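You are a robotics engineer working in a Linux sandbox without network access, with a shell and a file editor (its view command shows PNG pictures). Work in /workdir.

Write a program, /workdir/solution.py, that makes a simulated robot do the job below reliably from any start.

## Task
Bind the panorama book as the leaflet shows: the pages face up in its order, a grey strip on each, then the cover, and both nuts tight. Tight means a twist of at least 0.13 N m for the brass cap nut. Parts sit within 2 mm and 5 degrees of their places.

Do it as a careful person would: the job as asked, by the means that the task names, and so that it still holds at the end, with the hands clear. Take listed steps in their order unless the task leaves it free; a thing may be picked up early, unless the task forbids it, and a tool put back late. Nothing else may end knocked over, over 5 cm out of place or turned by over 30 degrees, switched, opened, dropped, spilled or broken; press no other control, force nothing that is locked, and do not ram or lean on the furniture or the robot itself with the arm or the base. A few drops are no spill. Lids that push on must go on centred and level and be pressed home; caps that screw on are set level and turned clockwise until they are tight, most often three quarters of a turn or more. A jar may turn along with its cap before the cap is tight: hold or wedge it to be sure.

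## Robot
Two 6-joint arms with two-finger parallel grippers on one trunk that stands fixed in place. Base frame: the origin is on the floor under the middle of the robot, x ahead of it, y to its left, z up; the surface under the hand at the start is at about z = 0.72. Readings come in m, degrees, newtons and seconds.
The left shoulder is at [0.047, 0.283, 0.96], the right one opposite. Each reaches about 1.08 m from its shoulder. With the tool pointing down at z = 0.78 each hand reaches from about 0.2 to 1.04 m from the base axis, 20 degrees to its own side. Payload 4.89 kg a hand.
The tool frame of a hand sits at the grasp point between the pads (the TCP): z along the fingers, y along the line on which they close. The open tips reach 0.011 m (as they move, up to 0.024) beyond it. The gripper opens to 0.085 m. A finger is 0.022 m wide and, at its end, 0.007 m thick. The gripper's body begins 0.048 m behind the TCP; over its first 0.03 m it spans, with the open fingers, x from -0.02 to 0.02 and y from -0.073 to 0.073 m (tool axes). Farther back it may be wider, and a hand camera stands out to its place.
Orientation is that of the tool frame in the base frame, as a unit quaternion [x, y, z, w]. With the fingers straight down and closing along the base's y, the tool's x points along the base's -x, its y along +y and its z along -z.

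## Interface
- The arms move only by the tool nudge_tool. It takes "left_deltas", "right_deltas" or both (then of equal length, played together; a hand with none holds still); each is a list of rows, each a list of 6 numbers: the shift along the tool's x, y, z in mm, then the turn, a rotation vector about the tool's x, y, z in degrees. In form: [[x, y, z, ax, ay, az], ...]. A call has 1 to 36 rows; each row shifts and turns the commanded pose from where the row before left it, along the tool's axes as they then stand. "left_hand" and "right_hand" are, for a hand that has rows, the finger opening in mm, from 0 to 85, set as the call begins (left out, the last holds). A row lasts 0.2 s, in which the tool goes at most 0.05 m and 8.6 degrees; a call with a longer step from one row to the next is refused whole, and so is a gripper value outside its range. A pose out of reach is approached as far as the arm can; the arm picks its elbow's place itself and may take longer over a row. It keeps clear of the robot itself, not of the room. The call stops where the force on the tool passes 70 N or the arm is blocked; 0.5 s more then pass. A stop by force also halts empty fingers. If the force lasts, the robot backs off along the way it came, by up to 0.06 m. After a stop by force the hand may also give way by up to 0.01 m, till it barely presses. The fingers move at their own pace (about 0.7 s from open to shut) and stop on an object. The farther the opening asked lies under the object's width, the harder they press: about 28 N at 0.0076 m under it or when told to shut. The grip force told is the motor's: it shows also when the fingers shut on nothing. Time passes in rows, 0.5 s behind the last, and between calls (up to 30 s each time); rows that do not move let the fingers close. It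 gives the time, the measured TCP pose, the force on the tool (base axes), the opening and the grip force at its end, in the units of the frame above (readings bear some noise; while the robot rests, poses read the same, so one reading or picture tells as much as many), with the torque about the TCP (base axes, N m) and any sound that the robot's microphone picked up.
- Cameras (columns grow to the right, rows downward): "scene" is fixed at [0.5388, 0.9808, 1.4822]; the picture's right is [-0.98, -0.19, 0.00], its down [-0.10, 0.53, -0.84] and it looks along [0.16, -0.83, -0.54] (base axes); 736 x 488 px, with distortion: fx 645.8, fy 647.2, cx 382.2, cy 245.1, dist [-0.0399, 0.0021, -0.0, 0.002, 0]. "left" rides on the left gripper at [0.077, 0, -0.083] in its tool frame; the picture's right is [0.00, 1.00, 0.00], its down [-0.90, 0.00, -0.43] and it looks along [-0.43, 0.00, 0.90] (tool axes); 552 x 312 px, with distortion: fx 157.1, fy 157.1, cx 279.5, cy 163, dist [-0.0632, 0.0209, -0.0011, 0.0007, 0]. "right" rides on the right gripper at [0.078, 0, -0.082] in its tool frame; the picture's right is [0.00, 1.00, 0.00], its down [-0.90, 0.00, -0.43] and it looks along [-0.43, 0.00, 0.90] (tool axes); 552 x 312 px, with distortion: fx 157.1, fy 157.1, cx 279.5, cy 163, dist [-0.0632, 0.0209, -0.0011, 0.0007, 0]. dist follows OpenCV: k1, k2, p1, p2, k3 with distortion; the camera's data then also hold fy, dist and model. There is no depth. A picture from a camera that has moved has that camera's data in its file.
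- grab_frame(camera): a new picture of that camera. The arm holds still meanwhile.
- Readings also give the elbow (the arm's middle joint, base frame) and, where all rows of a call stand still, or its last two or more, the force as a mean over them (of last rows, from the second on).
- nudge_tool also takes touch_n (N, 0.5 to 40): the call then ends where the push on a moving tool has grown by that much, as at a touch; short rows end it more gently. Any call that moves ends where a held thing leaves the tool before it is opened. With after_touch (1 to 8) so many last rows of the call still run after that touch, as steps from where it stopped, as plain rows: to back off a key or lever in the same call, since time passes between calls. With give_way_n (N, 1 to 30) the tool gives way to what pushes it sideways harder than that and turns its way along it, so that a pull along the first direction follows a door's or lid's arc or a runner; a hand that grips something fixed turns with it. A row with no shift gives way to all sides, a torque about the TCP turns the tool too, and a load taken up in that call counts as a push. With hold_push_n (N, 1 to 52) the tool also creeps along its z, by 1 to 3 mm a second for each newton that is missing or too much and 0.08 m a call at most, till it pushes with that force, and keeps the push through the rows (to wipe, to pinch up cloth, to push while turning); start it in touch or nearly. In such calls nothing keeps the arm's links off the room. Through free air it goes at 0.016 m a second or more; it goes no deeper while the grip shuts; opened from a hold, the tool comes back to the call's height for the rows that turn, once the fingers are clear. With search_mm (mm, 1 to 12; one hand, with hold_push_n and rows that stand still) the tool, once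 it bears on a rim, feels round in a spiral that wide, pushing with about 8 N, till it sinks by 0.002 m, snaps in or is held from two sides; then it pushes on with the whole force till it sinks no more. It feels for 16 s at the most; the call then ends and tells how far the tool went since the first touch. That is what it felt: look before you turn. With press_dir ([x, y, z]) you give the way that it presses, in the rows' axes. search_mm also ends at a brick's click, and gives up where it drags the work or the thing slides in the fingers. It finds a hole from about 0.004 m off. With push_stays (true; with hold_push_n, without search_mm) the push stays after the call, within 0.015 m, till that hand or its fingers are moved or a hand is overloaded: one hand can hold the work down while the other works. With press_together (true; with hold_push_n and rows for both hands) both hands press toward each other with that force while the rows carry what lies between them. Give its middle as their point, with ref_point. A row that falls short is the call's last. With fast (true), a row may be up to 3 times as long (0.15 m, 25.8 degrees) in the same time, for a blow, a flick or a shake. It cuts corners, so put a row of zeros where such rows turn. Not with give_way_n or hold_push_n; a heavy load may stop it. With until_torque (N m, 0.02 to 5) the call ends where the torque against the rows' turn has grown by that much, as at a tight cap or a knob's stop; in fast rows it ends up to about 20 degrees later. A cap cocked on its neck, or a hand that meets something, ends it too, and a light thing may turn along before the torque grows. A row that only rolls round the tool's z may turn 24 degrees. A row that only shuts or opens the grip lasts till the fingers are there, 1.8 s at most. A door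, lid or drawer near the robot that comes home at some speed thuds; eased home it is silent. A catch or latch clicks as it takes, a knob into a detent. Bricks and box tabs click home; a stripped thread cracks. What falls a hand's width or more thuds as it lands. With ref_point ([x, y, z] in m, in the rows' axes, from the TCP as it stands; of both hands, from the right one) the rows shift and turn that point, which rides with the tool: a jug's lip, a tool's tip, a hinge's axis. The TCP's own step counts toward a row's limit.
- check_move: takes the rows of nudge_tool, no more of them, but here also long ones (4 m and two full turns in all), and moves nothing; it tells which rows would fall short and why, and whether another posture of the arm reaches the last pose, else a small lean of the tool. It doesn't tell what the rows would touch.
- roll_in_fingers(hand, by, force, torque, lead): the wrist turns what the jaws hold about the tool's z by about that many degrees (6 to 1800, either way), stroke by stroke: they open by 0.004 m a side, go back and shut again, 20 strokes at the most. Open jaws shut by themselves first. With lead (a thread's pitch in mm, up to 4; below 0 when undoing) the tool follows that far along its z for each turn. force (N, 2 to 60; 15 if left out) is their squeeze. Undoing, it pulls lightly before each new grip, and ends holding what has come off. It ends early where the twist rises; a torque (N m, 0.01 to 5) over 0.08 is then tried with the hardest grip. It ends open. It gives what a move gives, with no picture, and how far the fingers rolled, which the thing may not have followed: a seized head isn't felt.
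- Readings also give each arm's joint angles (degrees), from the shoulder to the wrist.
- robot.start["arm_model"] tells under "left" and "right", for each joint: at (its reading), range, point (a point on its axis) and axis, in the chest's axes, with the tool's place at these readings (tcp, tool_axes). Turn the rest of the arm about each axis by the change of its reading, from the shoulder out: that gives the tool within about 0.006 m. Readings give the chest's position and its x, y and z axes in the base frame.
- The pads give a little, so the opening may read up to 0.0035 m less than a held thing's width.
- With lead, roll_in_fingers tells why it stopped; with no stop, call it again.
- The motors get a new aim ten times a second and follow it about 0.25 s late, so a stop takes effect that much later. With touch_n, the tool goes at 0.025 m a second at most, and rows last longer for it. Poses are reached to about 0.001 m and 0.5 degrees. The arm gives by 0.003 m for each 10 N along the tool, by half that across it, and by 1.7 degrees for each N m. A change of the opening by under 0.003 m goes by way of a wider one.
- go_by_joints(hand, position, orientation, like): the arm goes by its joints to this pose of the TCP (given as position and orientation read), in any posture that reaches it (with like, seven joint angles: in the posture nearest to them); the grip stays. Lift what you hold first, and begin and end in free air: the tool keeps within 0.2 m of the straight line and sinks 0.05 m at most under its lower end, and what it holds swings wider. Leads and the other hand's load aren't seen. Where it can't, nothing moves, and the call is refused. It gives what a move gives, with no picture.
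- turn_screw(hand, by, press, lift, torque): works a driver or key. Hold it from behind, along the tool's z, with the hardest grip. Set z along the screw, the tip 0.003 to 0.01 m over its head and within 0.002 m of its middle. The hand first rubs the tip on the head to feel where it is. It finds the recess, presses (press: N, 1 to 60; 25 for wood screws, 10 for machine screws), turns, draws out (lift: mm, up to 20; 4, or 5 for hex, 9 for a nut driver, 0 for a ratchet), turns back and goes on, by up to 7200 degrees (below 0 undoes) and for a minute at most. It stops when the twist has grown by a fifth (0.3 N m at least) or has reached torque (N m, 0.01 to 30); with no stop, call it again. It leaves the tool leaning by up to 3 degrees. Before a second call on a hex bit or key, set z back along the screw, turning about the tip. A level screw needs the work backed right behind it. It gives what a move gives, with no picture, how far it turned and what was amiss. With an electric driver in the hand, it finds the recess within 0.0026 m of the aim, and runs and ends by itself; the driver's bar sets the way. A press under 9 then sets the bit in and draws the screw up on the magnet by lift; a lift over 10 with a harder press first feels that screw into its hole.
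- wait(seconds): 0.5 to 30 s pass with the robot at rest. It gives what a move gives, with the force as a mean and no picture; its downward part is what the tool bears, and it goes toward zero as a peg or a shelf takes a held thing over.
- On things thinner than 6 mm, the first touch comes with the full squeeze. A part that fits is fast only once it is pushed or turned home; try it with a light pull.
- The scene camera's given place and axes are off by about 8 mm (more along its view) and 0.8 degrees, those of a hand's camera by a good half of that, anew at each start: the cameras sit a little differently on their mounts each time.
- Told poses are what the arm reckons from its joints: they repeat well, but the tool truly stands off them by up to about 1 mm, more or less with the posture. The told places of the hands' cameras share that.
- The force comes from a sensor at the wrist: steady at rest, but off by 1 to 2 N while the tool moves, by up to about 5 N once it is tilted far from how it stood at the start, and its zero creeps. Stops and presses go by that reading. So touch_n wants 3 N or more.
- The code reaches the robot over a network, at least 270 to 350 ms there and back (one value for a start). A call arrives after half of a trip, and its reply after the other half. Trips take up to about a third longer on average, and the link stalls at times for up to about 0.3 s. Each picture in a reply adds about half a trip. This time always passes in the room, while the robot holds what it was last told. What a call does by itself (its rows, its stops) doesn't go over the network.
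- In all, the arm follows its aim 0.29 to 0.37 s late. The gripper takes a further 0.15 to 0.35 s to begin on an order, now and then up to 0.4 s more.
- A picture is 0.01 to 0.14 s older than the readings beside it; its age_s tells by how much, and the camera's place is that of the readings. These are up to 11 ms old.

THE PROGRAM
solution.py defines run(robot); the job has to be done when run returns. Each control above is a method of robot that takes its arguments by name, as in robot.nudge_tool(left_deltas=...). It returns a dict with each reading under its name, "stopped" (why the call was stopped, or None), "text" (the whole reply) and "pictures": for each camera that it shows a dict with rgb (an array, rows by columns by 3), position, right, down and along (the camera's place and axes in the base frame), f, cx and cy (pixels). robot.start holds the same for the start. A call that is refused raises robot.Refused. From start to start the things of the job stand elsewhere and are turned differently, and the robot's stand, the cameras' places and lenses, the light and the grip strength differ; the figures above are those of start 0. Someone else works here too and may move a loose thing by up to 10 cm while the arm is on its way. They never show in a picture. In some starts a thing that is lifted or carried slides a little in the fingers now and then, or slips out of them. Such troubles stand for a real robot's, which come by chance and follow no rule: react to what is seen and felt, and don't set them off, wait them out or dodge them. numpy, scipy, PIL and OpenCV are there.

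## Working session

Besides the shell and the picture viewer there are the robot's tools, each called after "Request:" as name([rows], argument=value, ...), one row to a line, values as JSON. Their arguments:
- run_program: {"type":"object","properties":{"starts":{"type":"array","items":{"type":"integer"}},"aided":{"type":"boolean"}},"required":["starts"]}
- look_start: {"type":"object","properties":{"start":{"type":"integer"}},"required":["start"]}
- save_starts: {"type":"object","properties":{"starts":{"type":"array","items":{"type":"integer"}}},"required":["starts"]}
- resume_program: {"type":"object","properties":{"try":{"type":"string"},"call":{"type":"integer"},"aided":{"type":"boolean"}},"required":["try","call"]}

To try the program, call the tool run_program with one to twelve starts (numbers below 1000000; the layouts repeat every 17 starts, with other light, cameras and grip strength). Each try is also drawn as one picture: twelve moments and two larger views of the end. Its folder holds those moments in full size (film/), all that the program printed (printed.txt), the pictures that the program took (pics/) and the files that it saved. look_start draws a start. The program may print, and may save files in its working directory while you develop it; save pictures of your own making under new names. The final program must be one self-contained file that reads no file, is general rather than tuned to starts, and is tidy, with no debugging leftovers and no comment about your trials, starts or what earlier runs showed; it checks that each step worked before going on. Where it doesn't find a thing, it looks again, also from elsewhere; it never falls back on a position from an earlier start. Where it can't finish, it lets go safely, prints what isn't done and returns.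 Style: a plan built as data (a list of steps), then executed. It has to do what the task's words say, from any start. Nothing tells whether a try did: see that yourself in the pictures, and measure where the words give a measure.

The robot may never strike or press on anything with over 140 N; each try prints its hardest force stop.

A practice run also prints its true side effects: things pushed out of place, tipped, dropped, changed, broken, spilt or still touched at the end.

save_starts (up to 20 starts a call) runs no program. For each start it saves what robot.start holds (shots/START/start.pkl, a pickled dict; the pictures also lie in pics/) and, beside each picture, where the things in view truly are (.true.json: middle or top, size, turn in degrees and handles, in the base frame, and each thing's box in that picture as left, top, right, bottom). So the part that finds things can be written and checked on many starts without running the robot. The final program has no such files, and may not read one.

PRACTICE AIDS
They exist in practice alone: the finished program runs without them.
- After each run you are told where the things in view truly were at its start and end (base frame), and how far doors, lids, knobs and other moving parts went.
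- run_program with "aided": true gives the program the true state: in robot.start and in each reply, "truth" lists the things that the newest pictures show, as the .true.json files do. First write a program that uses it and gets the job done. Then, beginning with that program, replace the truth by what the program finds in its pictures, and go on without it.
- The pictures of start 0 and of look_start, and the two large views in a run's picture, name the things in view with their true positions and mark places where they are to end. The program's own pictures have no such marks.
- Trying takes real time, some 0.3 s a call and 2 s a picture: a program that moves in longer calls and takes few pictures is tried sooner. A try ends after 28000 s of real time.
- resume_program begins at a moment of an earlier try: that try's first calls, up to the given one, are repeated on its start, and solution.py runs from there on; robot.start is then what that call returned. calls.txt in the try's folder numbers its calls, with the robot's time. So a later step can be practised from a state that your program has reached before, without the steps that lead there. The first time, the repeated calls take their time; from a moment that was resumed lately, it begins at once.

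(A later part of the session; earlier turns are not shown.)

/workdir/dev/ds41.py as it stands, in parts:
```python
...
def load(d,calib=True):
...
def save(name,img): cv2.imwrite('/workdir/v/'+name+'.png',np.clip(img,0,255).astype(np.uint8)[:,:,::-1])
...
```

View /workdir/runs/042_start124/film.png

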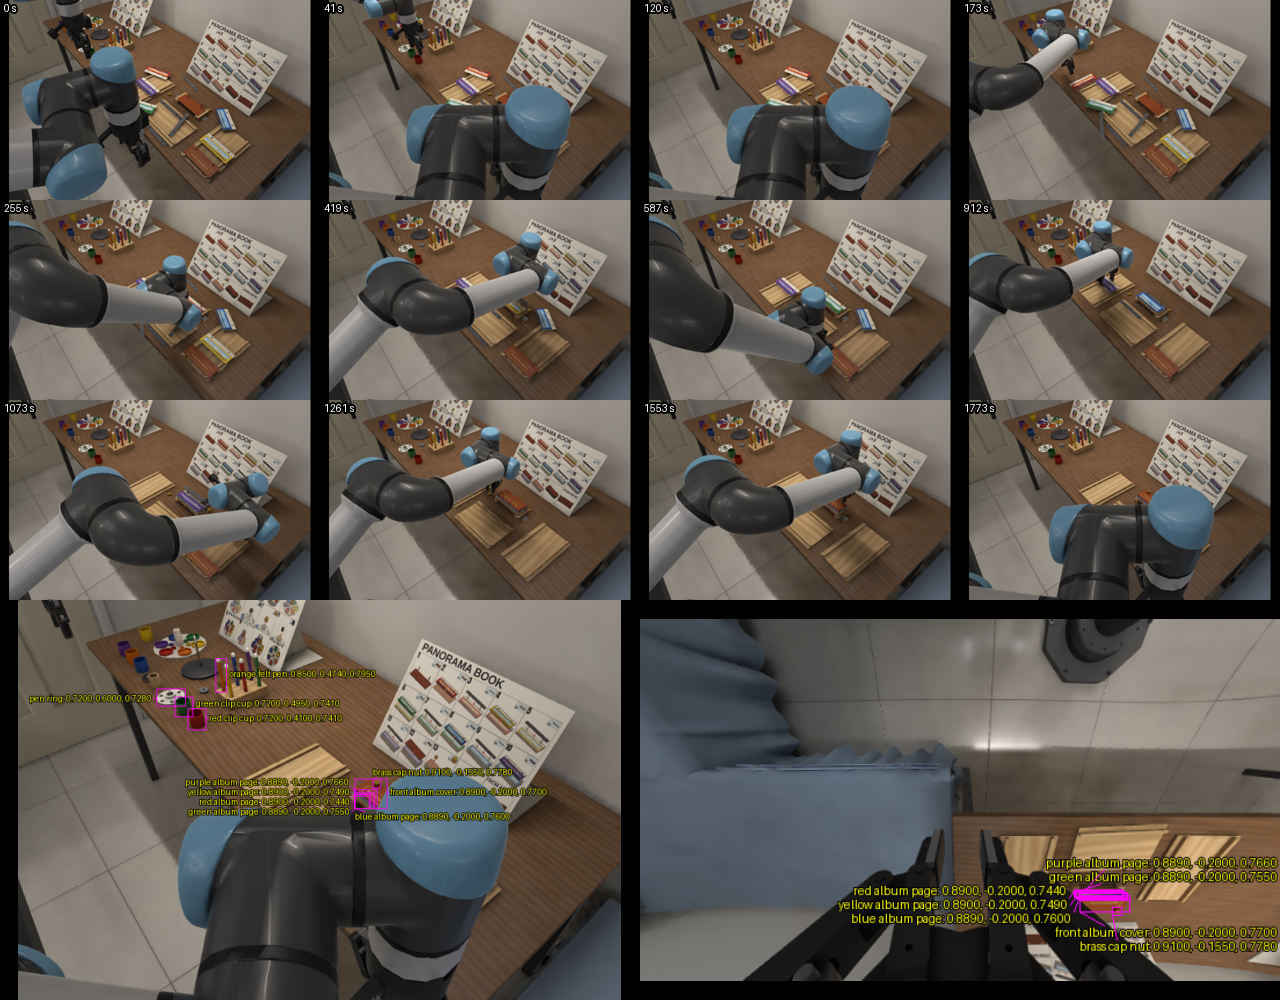

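```bash
cd /workdir; python3 - <<'E'
import glob,json,numpy as np,cv2
from PIL import Image,ImageDraw
B={124:(.890,-.200),127:(.840,-.050),128:(.840,-.050),142:(.840,-.050)}
W=Image.new('RGB',(1680,4*330))
for r,(s,(bx,by)) in enumerate(B.items()):
    fs=sorted(glob.glob(f'runs/042_start{s}/pics/*.json'),key=lambda f:int(f.split('/')[-1].split('_')[0]))[-42:]
    cand=[]
    for end in (-1,1):
        p=np.array([bx+.02,by+end*.07,.756]); best=[]
        for k,f in enumerate(fs):
            j=json.load(open(f)); 
            if 'scene' in f: continue
            d=p-np.array(j['position']); z=d@j['along']
            if z<=0: continue
            u=j['cx']+j['f']*(d@j['right'])/z; v=j['cy']+j['f']*(d@j['down'])/z
            if 40<u<510 and 25<v<200: best.append(((-d[1]*end)/np.linalg.norm(d)**2+0.01*k,f,u,v))
        cand+=sorted(best)[-1:]
    for c,(q,f,u,v) in enumerate(cand):
        im=Image.open(f[:-5]+'.png').convert('RGB').crop((int(u)-56,int(v)-33,int(u)+56,int(v)+33)).resize((560,330),Image.BICUBIC)
        ImageDraw.Draw(im).text((4,4),f'{s} '+f.split('/')[-1]); W.paste(im,(560*c,330*r))
    im=Image.open(fs[-1][:-5]+'.png').convert('RGB').resize((560,330)); ImageDraw.Draw(im).text((4,4),fs[-1].split('/')[-1]); W.paste(im,(1120,330*r))
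W.save('v/ends.png')
fs=sorted(glob.glob('runs/042_start129/pics/*.png'),key=lambda f:int(f.split('/')[-1].split('_')[0]))
print([ (f.split('/')[-1][:-4], np.round(np.array(json.load(open(f[:-4]+'.json'))['position'])*1000).astype(int).tolist()) for f in fs[-150:] ])
E
```

```text
[('702_left', [820, 340, 961]), ('704_left', [790, 110, 961]), ('706_left', [700, 110, 960]), ('708_left', [579, 110, 960]), ('710_left', [701, 100, 960]), ('712_left', [740, 281, 960]), ('715_left', [978, 107, 872]), ('717_left', [975, -1, 891]), ('719_left', [989, -32, 913]), ('721_left', [933, 172, 868]), ('725_right', [610, -480, 990]), ('727_right', [751, -479, 990]), ('729_right', [850, -479, 990]), ('731_right', [839, -219, 989]), ('733_right', [740, -219, 990]), ('735_right', [610, -220, 990]), ('737_right', [731, -340, 990]), ('739_right', [770, -209, 990]), ('742_left', [609, 230, 989]), ('744_left', [750, 230, 990]), ('746_left', [850, 230, 991]), ('748_left', [820, 0, 989]), ('750_left', [729, 0, 990]), ('752_left', [610, 0, 990]), ('755_left', [730, -10, 990]), ('757_left', [770, 170, 989]), ('759_left', [914, 12, 872]), ('761_left', [1004, 58, 948]), ('764_left', [941, 175, 868]), ('766_left', [982, -36, 911]), ('770_right', [599, -430, 974]), ('772_right', [739, -430, 974]), ('774_right', [840, -430, 975]), ('776_right', [830, -170, 975]), ('778_right', [730, -170, 975]), ('780_right', [600, -170, 975]), ('782_right', [720, -290, 975]), ('784_right', [760, -160, 975]), ('788_left', [598, 278, 975]), ('790_left', [739, 279, 975]), ('792_left', [840, 280, 975]), ('794_left', [810, 49, 975]), ('796_left', [720, 49, 975]), ('798_left', [600, 50, 975]), ('800_left', [721, 40, 975]), ('802_left', [761, 220, 976]), ('804_left', [911, 13, 870]), ('806_left', [1005, 52, 953]), ('809_left',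 [946, 174, 869]), ('811_left', [977, -39, 909]), ('815_right', [580, -370, 959]), ('817_right', [720, -370, 959]), ('819_right', [820, -371, 960]), ('822_right', [810, -110, 960]), ('824_right', [710, -111, 959]), ('826_right', [580, -110, 959]), ('828_right', [700, -230, 960]), ('830_right', [740, -100, 960]), ('833_left', [580, 341, 959]), ('835_left', [721, 341, 960]), ('837_left', [821, 341, 960]), ('839_left', [790, 110, 961]), ('841_left', [700, 110, 960]), ('843_left', [580, 111, 960]), ('845_left', [700, 100, 960]), ('847_left', [740, 281, 960]), ('849_left', [910, 14, 863]), ('851_left', [1004, 51, 957]), ('854_left', [947, 175, 868]), ('856_left', [975, -40, 907]), ('861_right', [610, -480, 989]), ('863_right', [750, -480, 990]), ('865_right', [850, -480, 990]), ('867_right', [840, -220, 990]), ('869_right', [740, -221, 989]), ('871_right', [610, -220, 989]), ('873_right', [731, -341, 990]), ('875_right', [770, -210, 989]), ('878_left', [609, 230, 990]), ('880_left', [749, 230, 990]), ('882_left', [850, 229, 990]), ('884_left', [820, 0, 991]), ('886_left', [730, 1, 990]), ('888_left', [610, -1, 991]), ('890_left', [730, -10, 990]), ('892_left', [770, 170, 991]), ('894_left', [909, 16, 863]), ('896_left', [1004, 49, 958]), ('899_left', [952, 176, 869]), ('901_left', [972, -43, 906]), ('906_right', [600, -430, 975]), ('908_right', [740, -429, 975]), ('910_right', [840, -429, 975]), ('912_right', [829, -170, 976]), ('914_right', [729, -170, 976]), ('916_right', [599, -171, 975]), ('918_right', [720, -290, 975]), ('920_right', [760, -160, 975]), ('923_left', [600, 278, 975]), ('925_left', [739, 279, 975]), ('927_left', [840, 280, 975]), ('929_left', [810, 49, 975]), ('931_left', [720, 50, 975]), ('933_left', [600, 49, 975]), ('935_left', [720, 40, 975]), ('937_left',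 [761, 220, 975]), ('939_left', [907, 18, 862]), ('941_left', [1003, 48, 957]), ('944_left', [965, 171, 867]), ('947_left', [982, -52, 905]), ('951_right', [580, -370, 960]), ('953_right', [720, -370, 960]), ('955_right', [820, -369, 959]), ('957_right', [810, -110, 960]), ('959_right', [709, -111, 960]), ('961_right', [579, -111, 960]), ('963_right', [700, -230, 960]), ('965_right', [740, -100, 960]), ('968_left', [578, 340, 958]), ('970_left', [718, 340, 960]), ('972_left', [820, 341, 960]), ('974_left', [790, 110, 960]), ('976_left', [700, 110, 960]), ('978_left', [580, 111, 960]), ('980_left', [700, 99, 960]), ('982_left', [740, 281, 960]), ('984_left', [906, 20, 861]), ('986_left', [1003, 45, 956]), ('989_left', [968, 172, 866]), ('991_left', [980, -52, 904]), ('996_right', [610, -481, 989]), ('998_right', [751, -480, 990]), ('1000_right', [851, -480, 990]), ('1002_right', [840, -220, 990]), ('1004_right', [740, -220, 990]), ('1006_right', [610, -220, 990]), ('1008_right', [731, -340, 990]), ('1010_right', [771, -210, 990]), ('1013_left', [609, 230, 990]), ('1015_left', [750, 230, 990]), ('1017_left', [850, 230, 990]), ('1019_left', [820, 0, 991]), ('1021_left', [730, 1, 990]), ('1023_left', [610, 0, 990]), ('1025_left', [730, -10, 990]), ('1027_left', [770, 170, 990]), ('1029_left', [905, 21, 860]), ('1031_left', [1003, 43, 968]), ('1034_left', [969, 171, 866]), ('1036_left', [978, -53, 903])]
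```

View /workdir/v/ends.png

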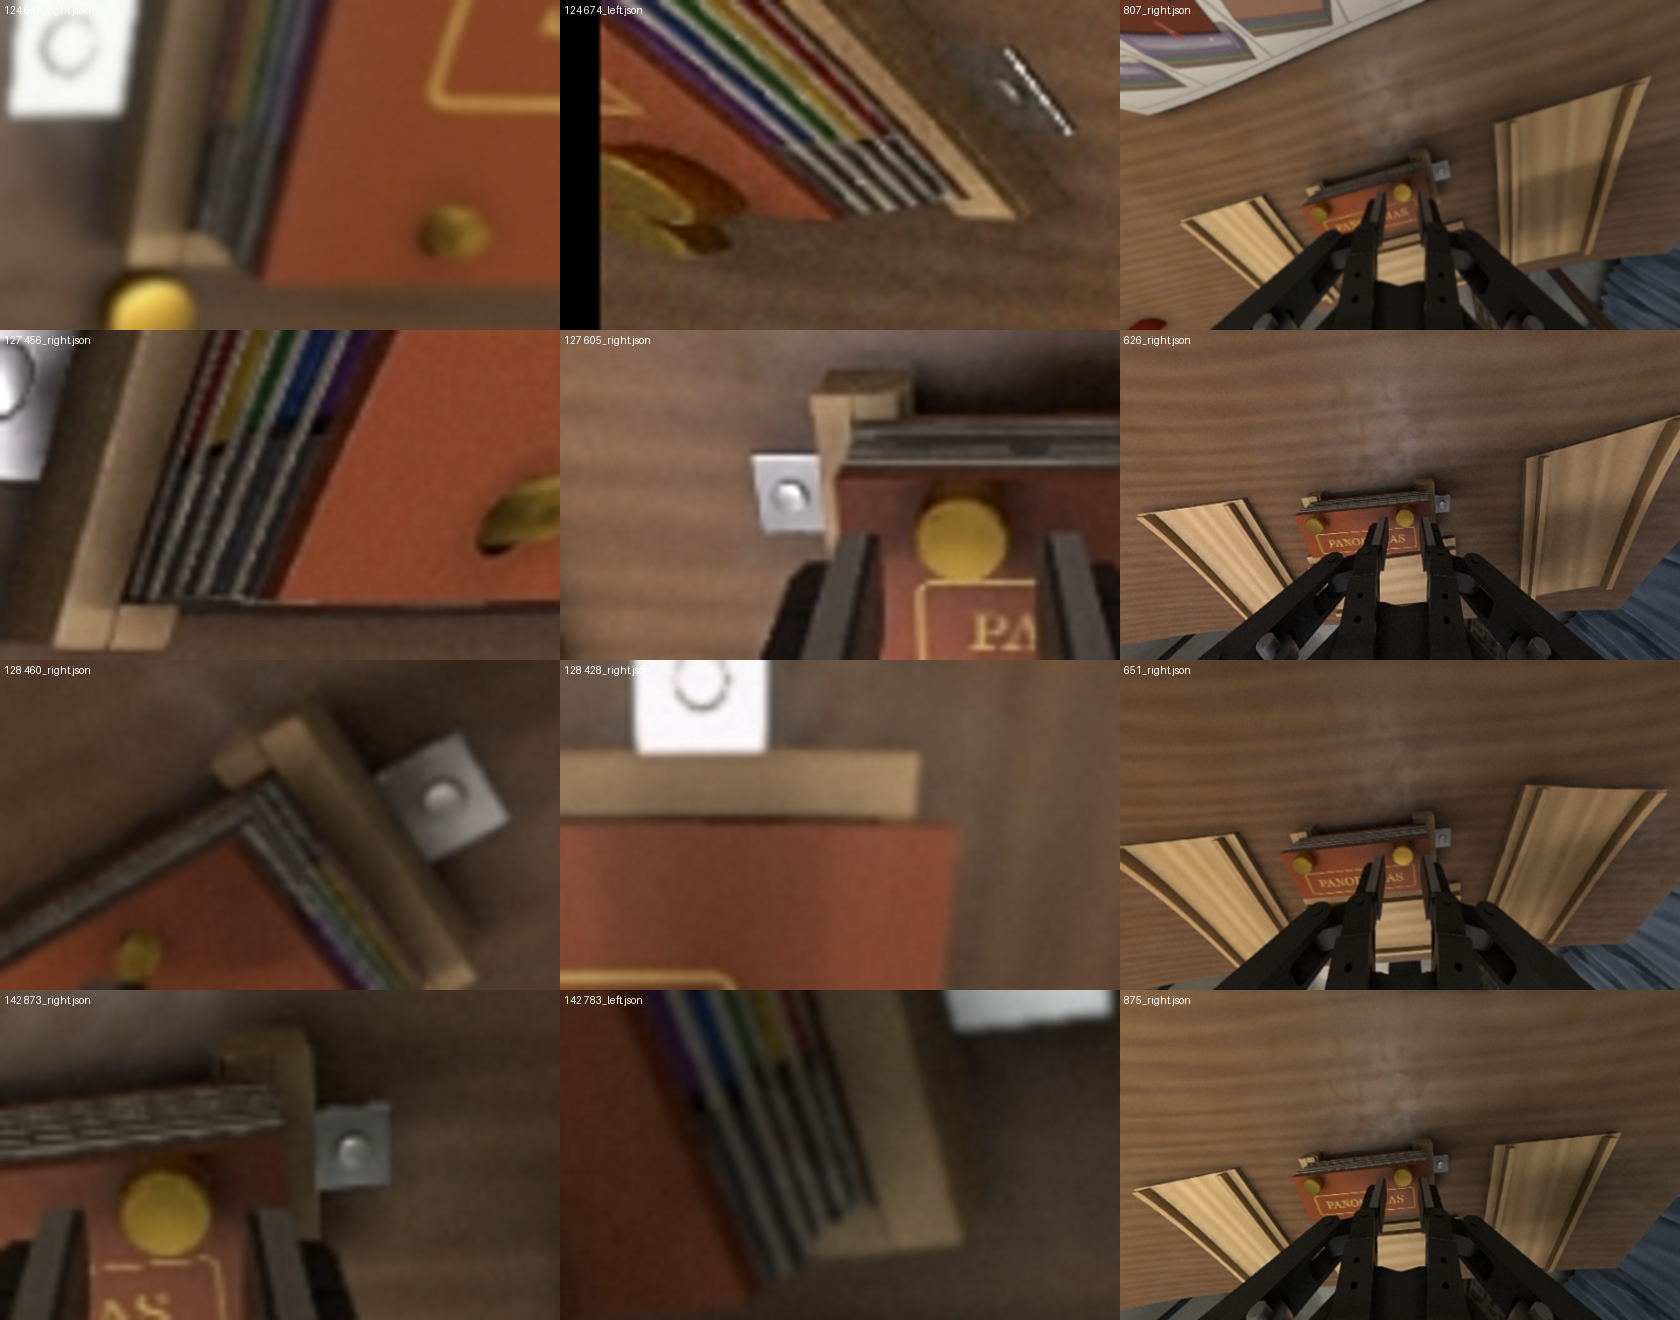

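```bash
cd /workdir; python3 - <<'E'
import glob,json,numpy as np
from PIL import Image,ImageDraw
key=lambda f:int(f.split('/')[-1].split('_')[0])
fs=[f for f in sorted(glob.glob('runs/042_start128/pics/*.json'),key=key) if key(f)>=430 and 'scene' not in f]
best=[]
for f in fs:
    j=json.load(open(f))
    for p,n in (((.86,.02,.756),(0,1,0)),((.86,-.12,.756),(0,-1,0)),((.868,-.05,.756),(1,0,0))):
        d=np.array(p)-j['position']; z=d@j['along']
        if z<=0: continue
        u=j['cx']+j['f']*(d@j['right'])/z; v=j['cy']+j['f']*(d@j['down'])/z
        if 40<u<510 and 20<v<290: best.append((-(d@n)/np.linalg.norm(d)**2,f,u,v))
W=Image.new('RGB',(1680,660))
for c,(q,f,u,v) in enumerate(sorted(best)[::-1][:6]):
    im=Image.open(f[:-5]+'.png').convert('RGB').crop((int(u)-56,int(v)-33,int(u)+56,int(v)+33)).resize((560,330),Image.BICUBIC)
    ImageDraw.Draw(im).text((4,4),f.split('/')[-1]); W.paste(im,(560*(c%3),330*(c//3)))
W.save('v/e128.png')
fs=[f for f in sorted(glob.glob('runs/042_start129/pics/*.png'),key=key) if 520<key(f)<700]
print([(f.split('/')[-1][:-4], np.round(np.array(json.load(open(f[:-4]+'.json'))['position'])*1000).astype(int).tolist()) for f in fs])
E
```

```text
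[('526_right', [806, -266, 871]), ('528_right', [858, -131, 884]), ('530_right', [859, -131, 879]), ('532_right', [859, -131, 871]), ('538_right', [914, -26, 928]), ('540_right', [803, -27, 927]), ('542_right', [702, -322, 901]), ('544_right', [591, -322, 901]), ('546_right', [646, -373, 864]), ('552_right', [647, -373, 864]), ('554_right', [836, 26, 892]), ('556_right', [839, 26, 885]), ('558_right', [839, 25, 884]), ('560_right', [840, 26, 886]), ('562_right', [838, 25, 885]), ('564_right', [839, 26, 885]), ('567_right', [839, 26, 877]), ('572_right', [893, -25, 932]), ('574_right', [784, -26, 932]), ('576_right', [739, -153, 887]), ('578_right', [843, -190, 888]), ('580_right', [768, -218, 857]), ('586_right', [767, -217, 855]), ('588_right', [936, -7, 899]), ('590_right', [935, -8, 893]), ('628_right', [892, -40, 889]), ('630_right', [986, -94, 891]), ('632_right', [744, -137, 895]), ('634_right', [745, -27, 895]), ('636_right', [896, -167, 844]), ('642_right', [898, -164, 845]), ('644_right', [814, -120, 835]), ('650_right', [899, -181, 888]), ('652_right', [954, -86, 887]), ('654_right', [972, -159, 856]), ('662_right', [956, -86, 888]), ('664_right', [900, -180, 888]), ('666_right', [821, -112, 856]), ('672_right', [822, -115, 856]), ('677_right', [943, -132, 888]), ('679_right', [863, -56, 887]), ('681_right', [579, -370, 958]), ('683_right', [719, -371, 959]), ('685_right', [820, -369, 960]), ('687_right', [809, -110, 960]), ('689_right', [709, -110, 960]), ('691_right', [579, -110, 960]), ('693_right', [700, -230, 960]), ('695_right', [740, -99, 959]), ('698_left', [580, 340, 960])]
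```

View /workdir/v/e128.png

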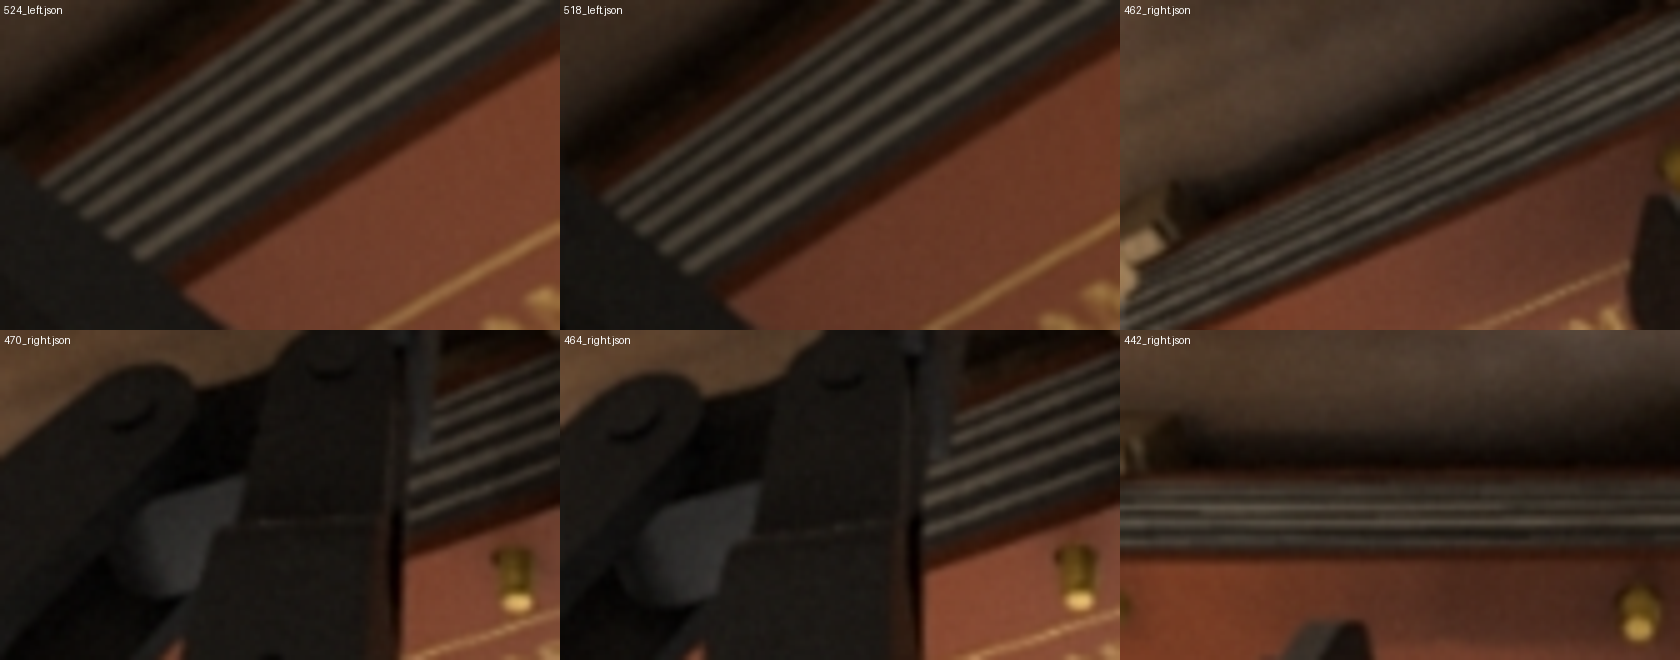

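```bash
cd /workdir; python3 - <<'E'
import glob
from PIL import Image,ImageDraw
ns=(636,642,644,650,654,662,666,672,677,679,715,1029)
W=Image.new('RGB',(552*3,312*4))
for i,n in enumerate(ns):
    f=glob.glob(f'runs/042_start129/pics/{n}_*.png')[0]
    im=Image.open(f).convert('RGB'); ImageDraw.Draw(im).text((4,4),str(n)); W.paste(im,(552*(i%3),312*(i//3)))
W.save('v/n129.png')
E
cmp solution.py dev/final_042.py && echo same; grep -n "open(\|DEV\|pickle\|truth" solution.py; tail -60 solution.py
```

```text
same
            arm.move(tool)
        arm.grip(opening)
        if abs(arm.opening - NUT_WIDTH) > 2:
            nut = self.nuts.pop(post)
            self.scene.stack.remove(nut)
            arm.load = Load("nut", NUT_WIDTH, inverse(tool) @ nut.pose, np.eye(4))
            self.inspect(arm, self.let_go(arm, nut.pose))
            raise Trouble("the nut has come off the post")
        return arm

    def tighten(self, post):
        """Turns a nut home with the hardest grip, then checks with a new grip that it bears enough twist."""
        for _ in range(2):
            stop = self.take_nut(post, 0).roll(70, 4, until_torque=HOME_TORQUE)
            if stop:
                break
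        arm = self.take_nut(post, 0)
        stop = arm.roll(60, 2.5, until_torque=PROOF_TORQUE)
        self.leave_nut(arm)
        if "torque" not in (stop or ""):
            raise Trouble("the nut does not get tight")

    def leave_nut(self, arm):
        arm.grip(NUT_WIDTH + 9)
        arm.lift(25)

    def withdraw(self):
        for arm in self.arms:
            self.park(arm)


ATTEMPTS = 10


def attempt(job, step):
    """Tries a step till it works. Returns the last trouble, a fit that broke down included, if it never does."""
    action, last = getattr(job, step["do"]), None
    for _ in range(ATTEMPTS):
        try:
            if last:
                job.recover()
            return action(**{name: value for name, value in step.items() if name != "do"})
        except (Trouble, job.robot.Refused, ValueError, cv2.error) as trouble:
            last = trouble
    return last


def execute(job, steps):
    for index, step in enumerate(steps):
        trouble = attempt(job, step)
        if trouble:
            attempt(job, {"do": "recover"})
            attempt(job, {"do": "withdraw"})
            print(f"Stopped: {trouble}. Not done:", "; ".join(" ".join(map(str, left.values())) for left in steps[index:]))
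            return
    print("The book is bound.")


def run(robot):
    execute(Binder(robot), PLAN)
```

View /workdir/v/n129.png

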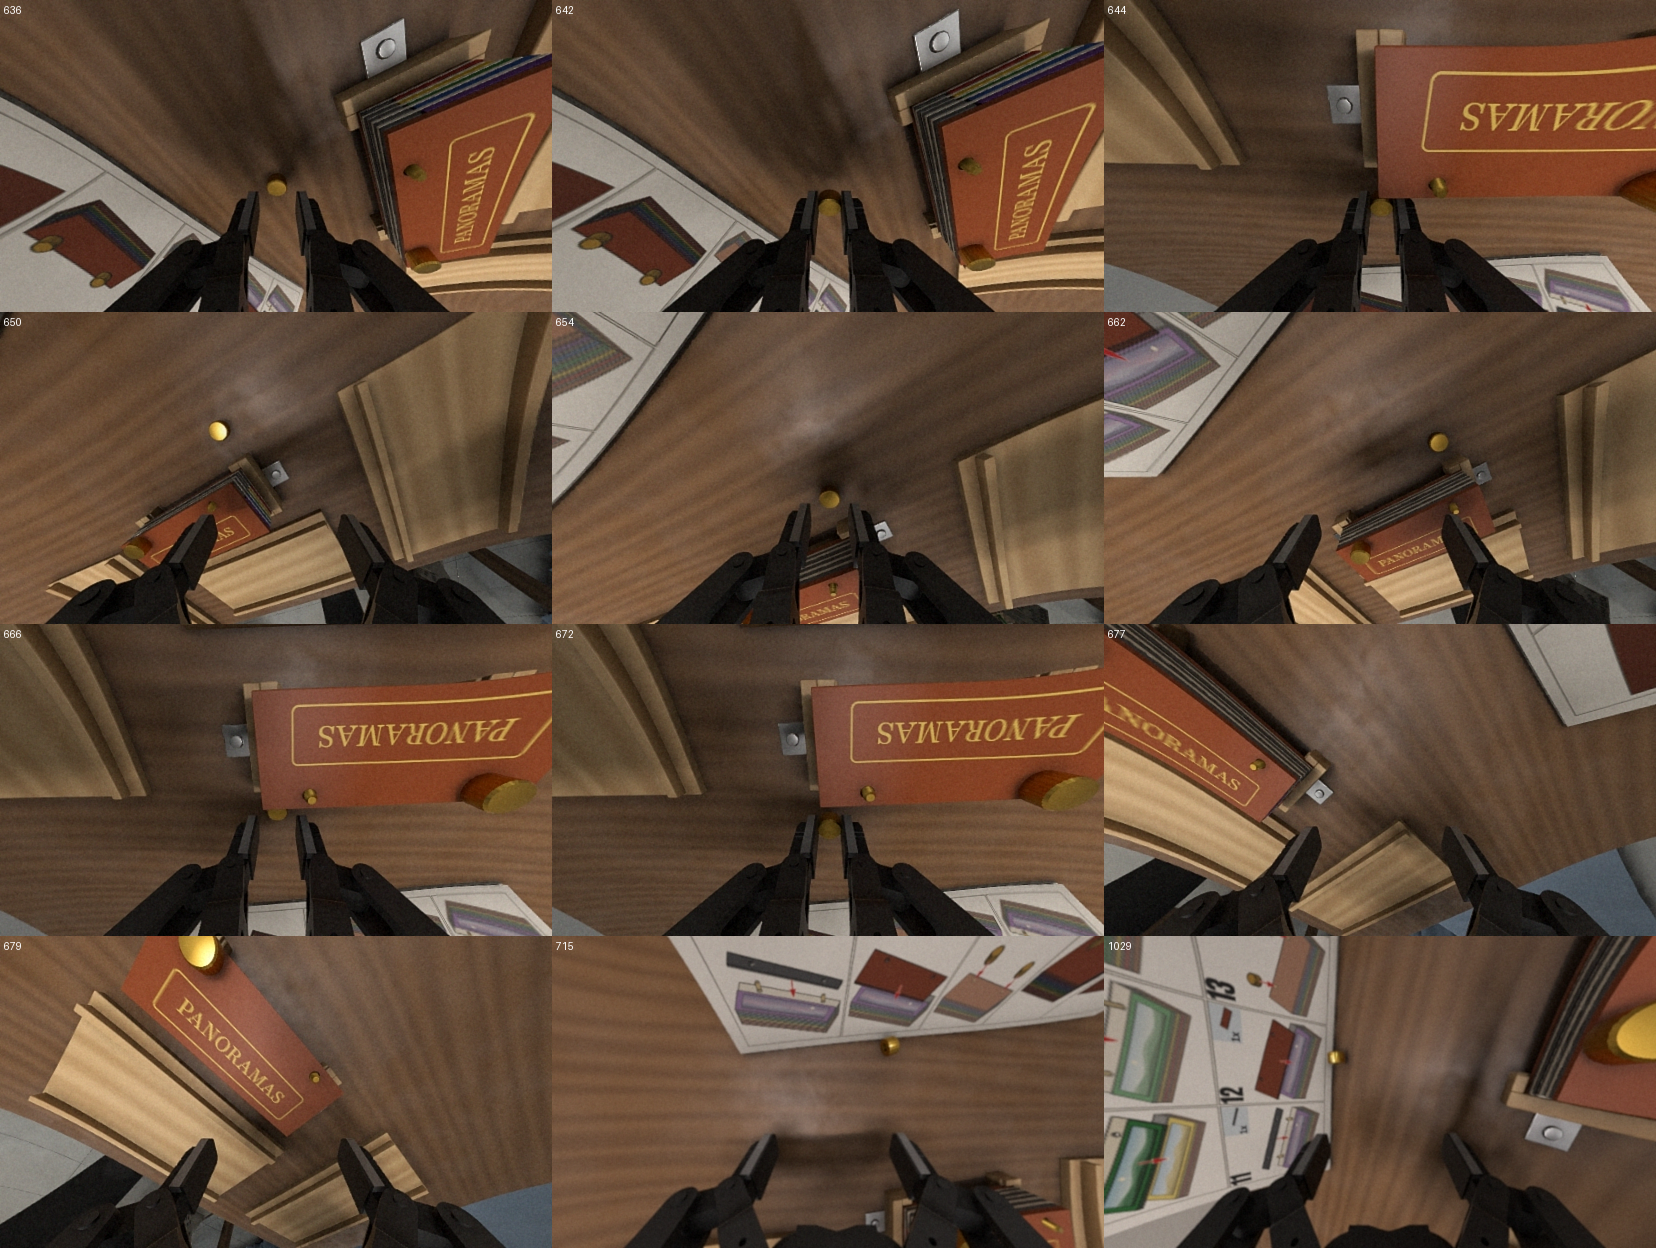

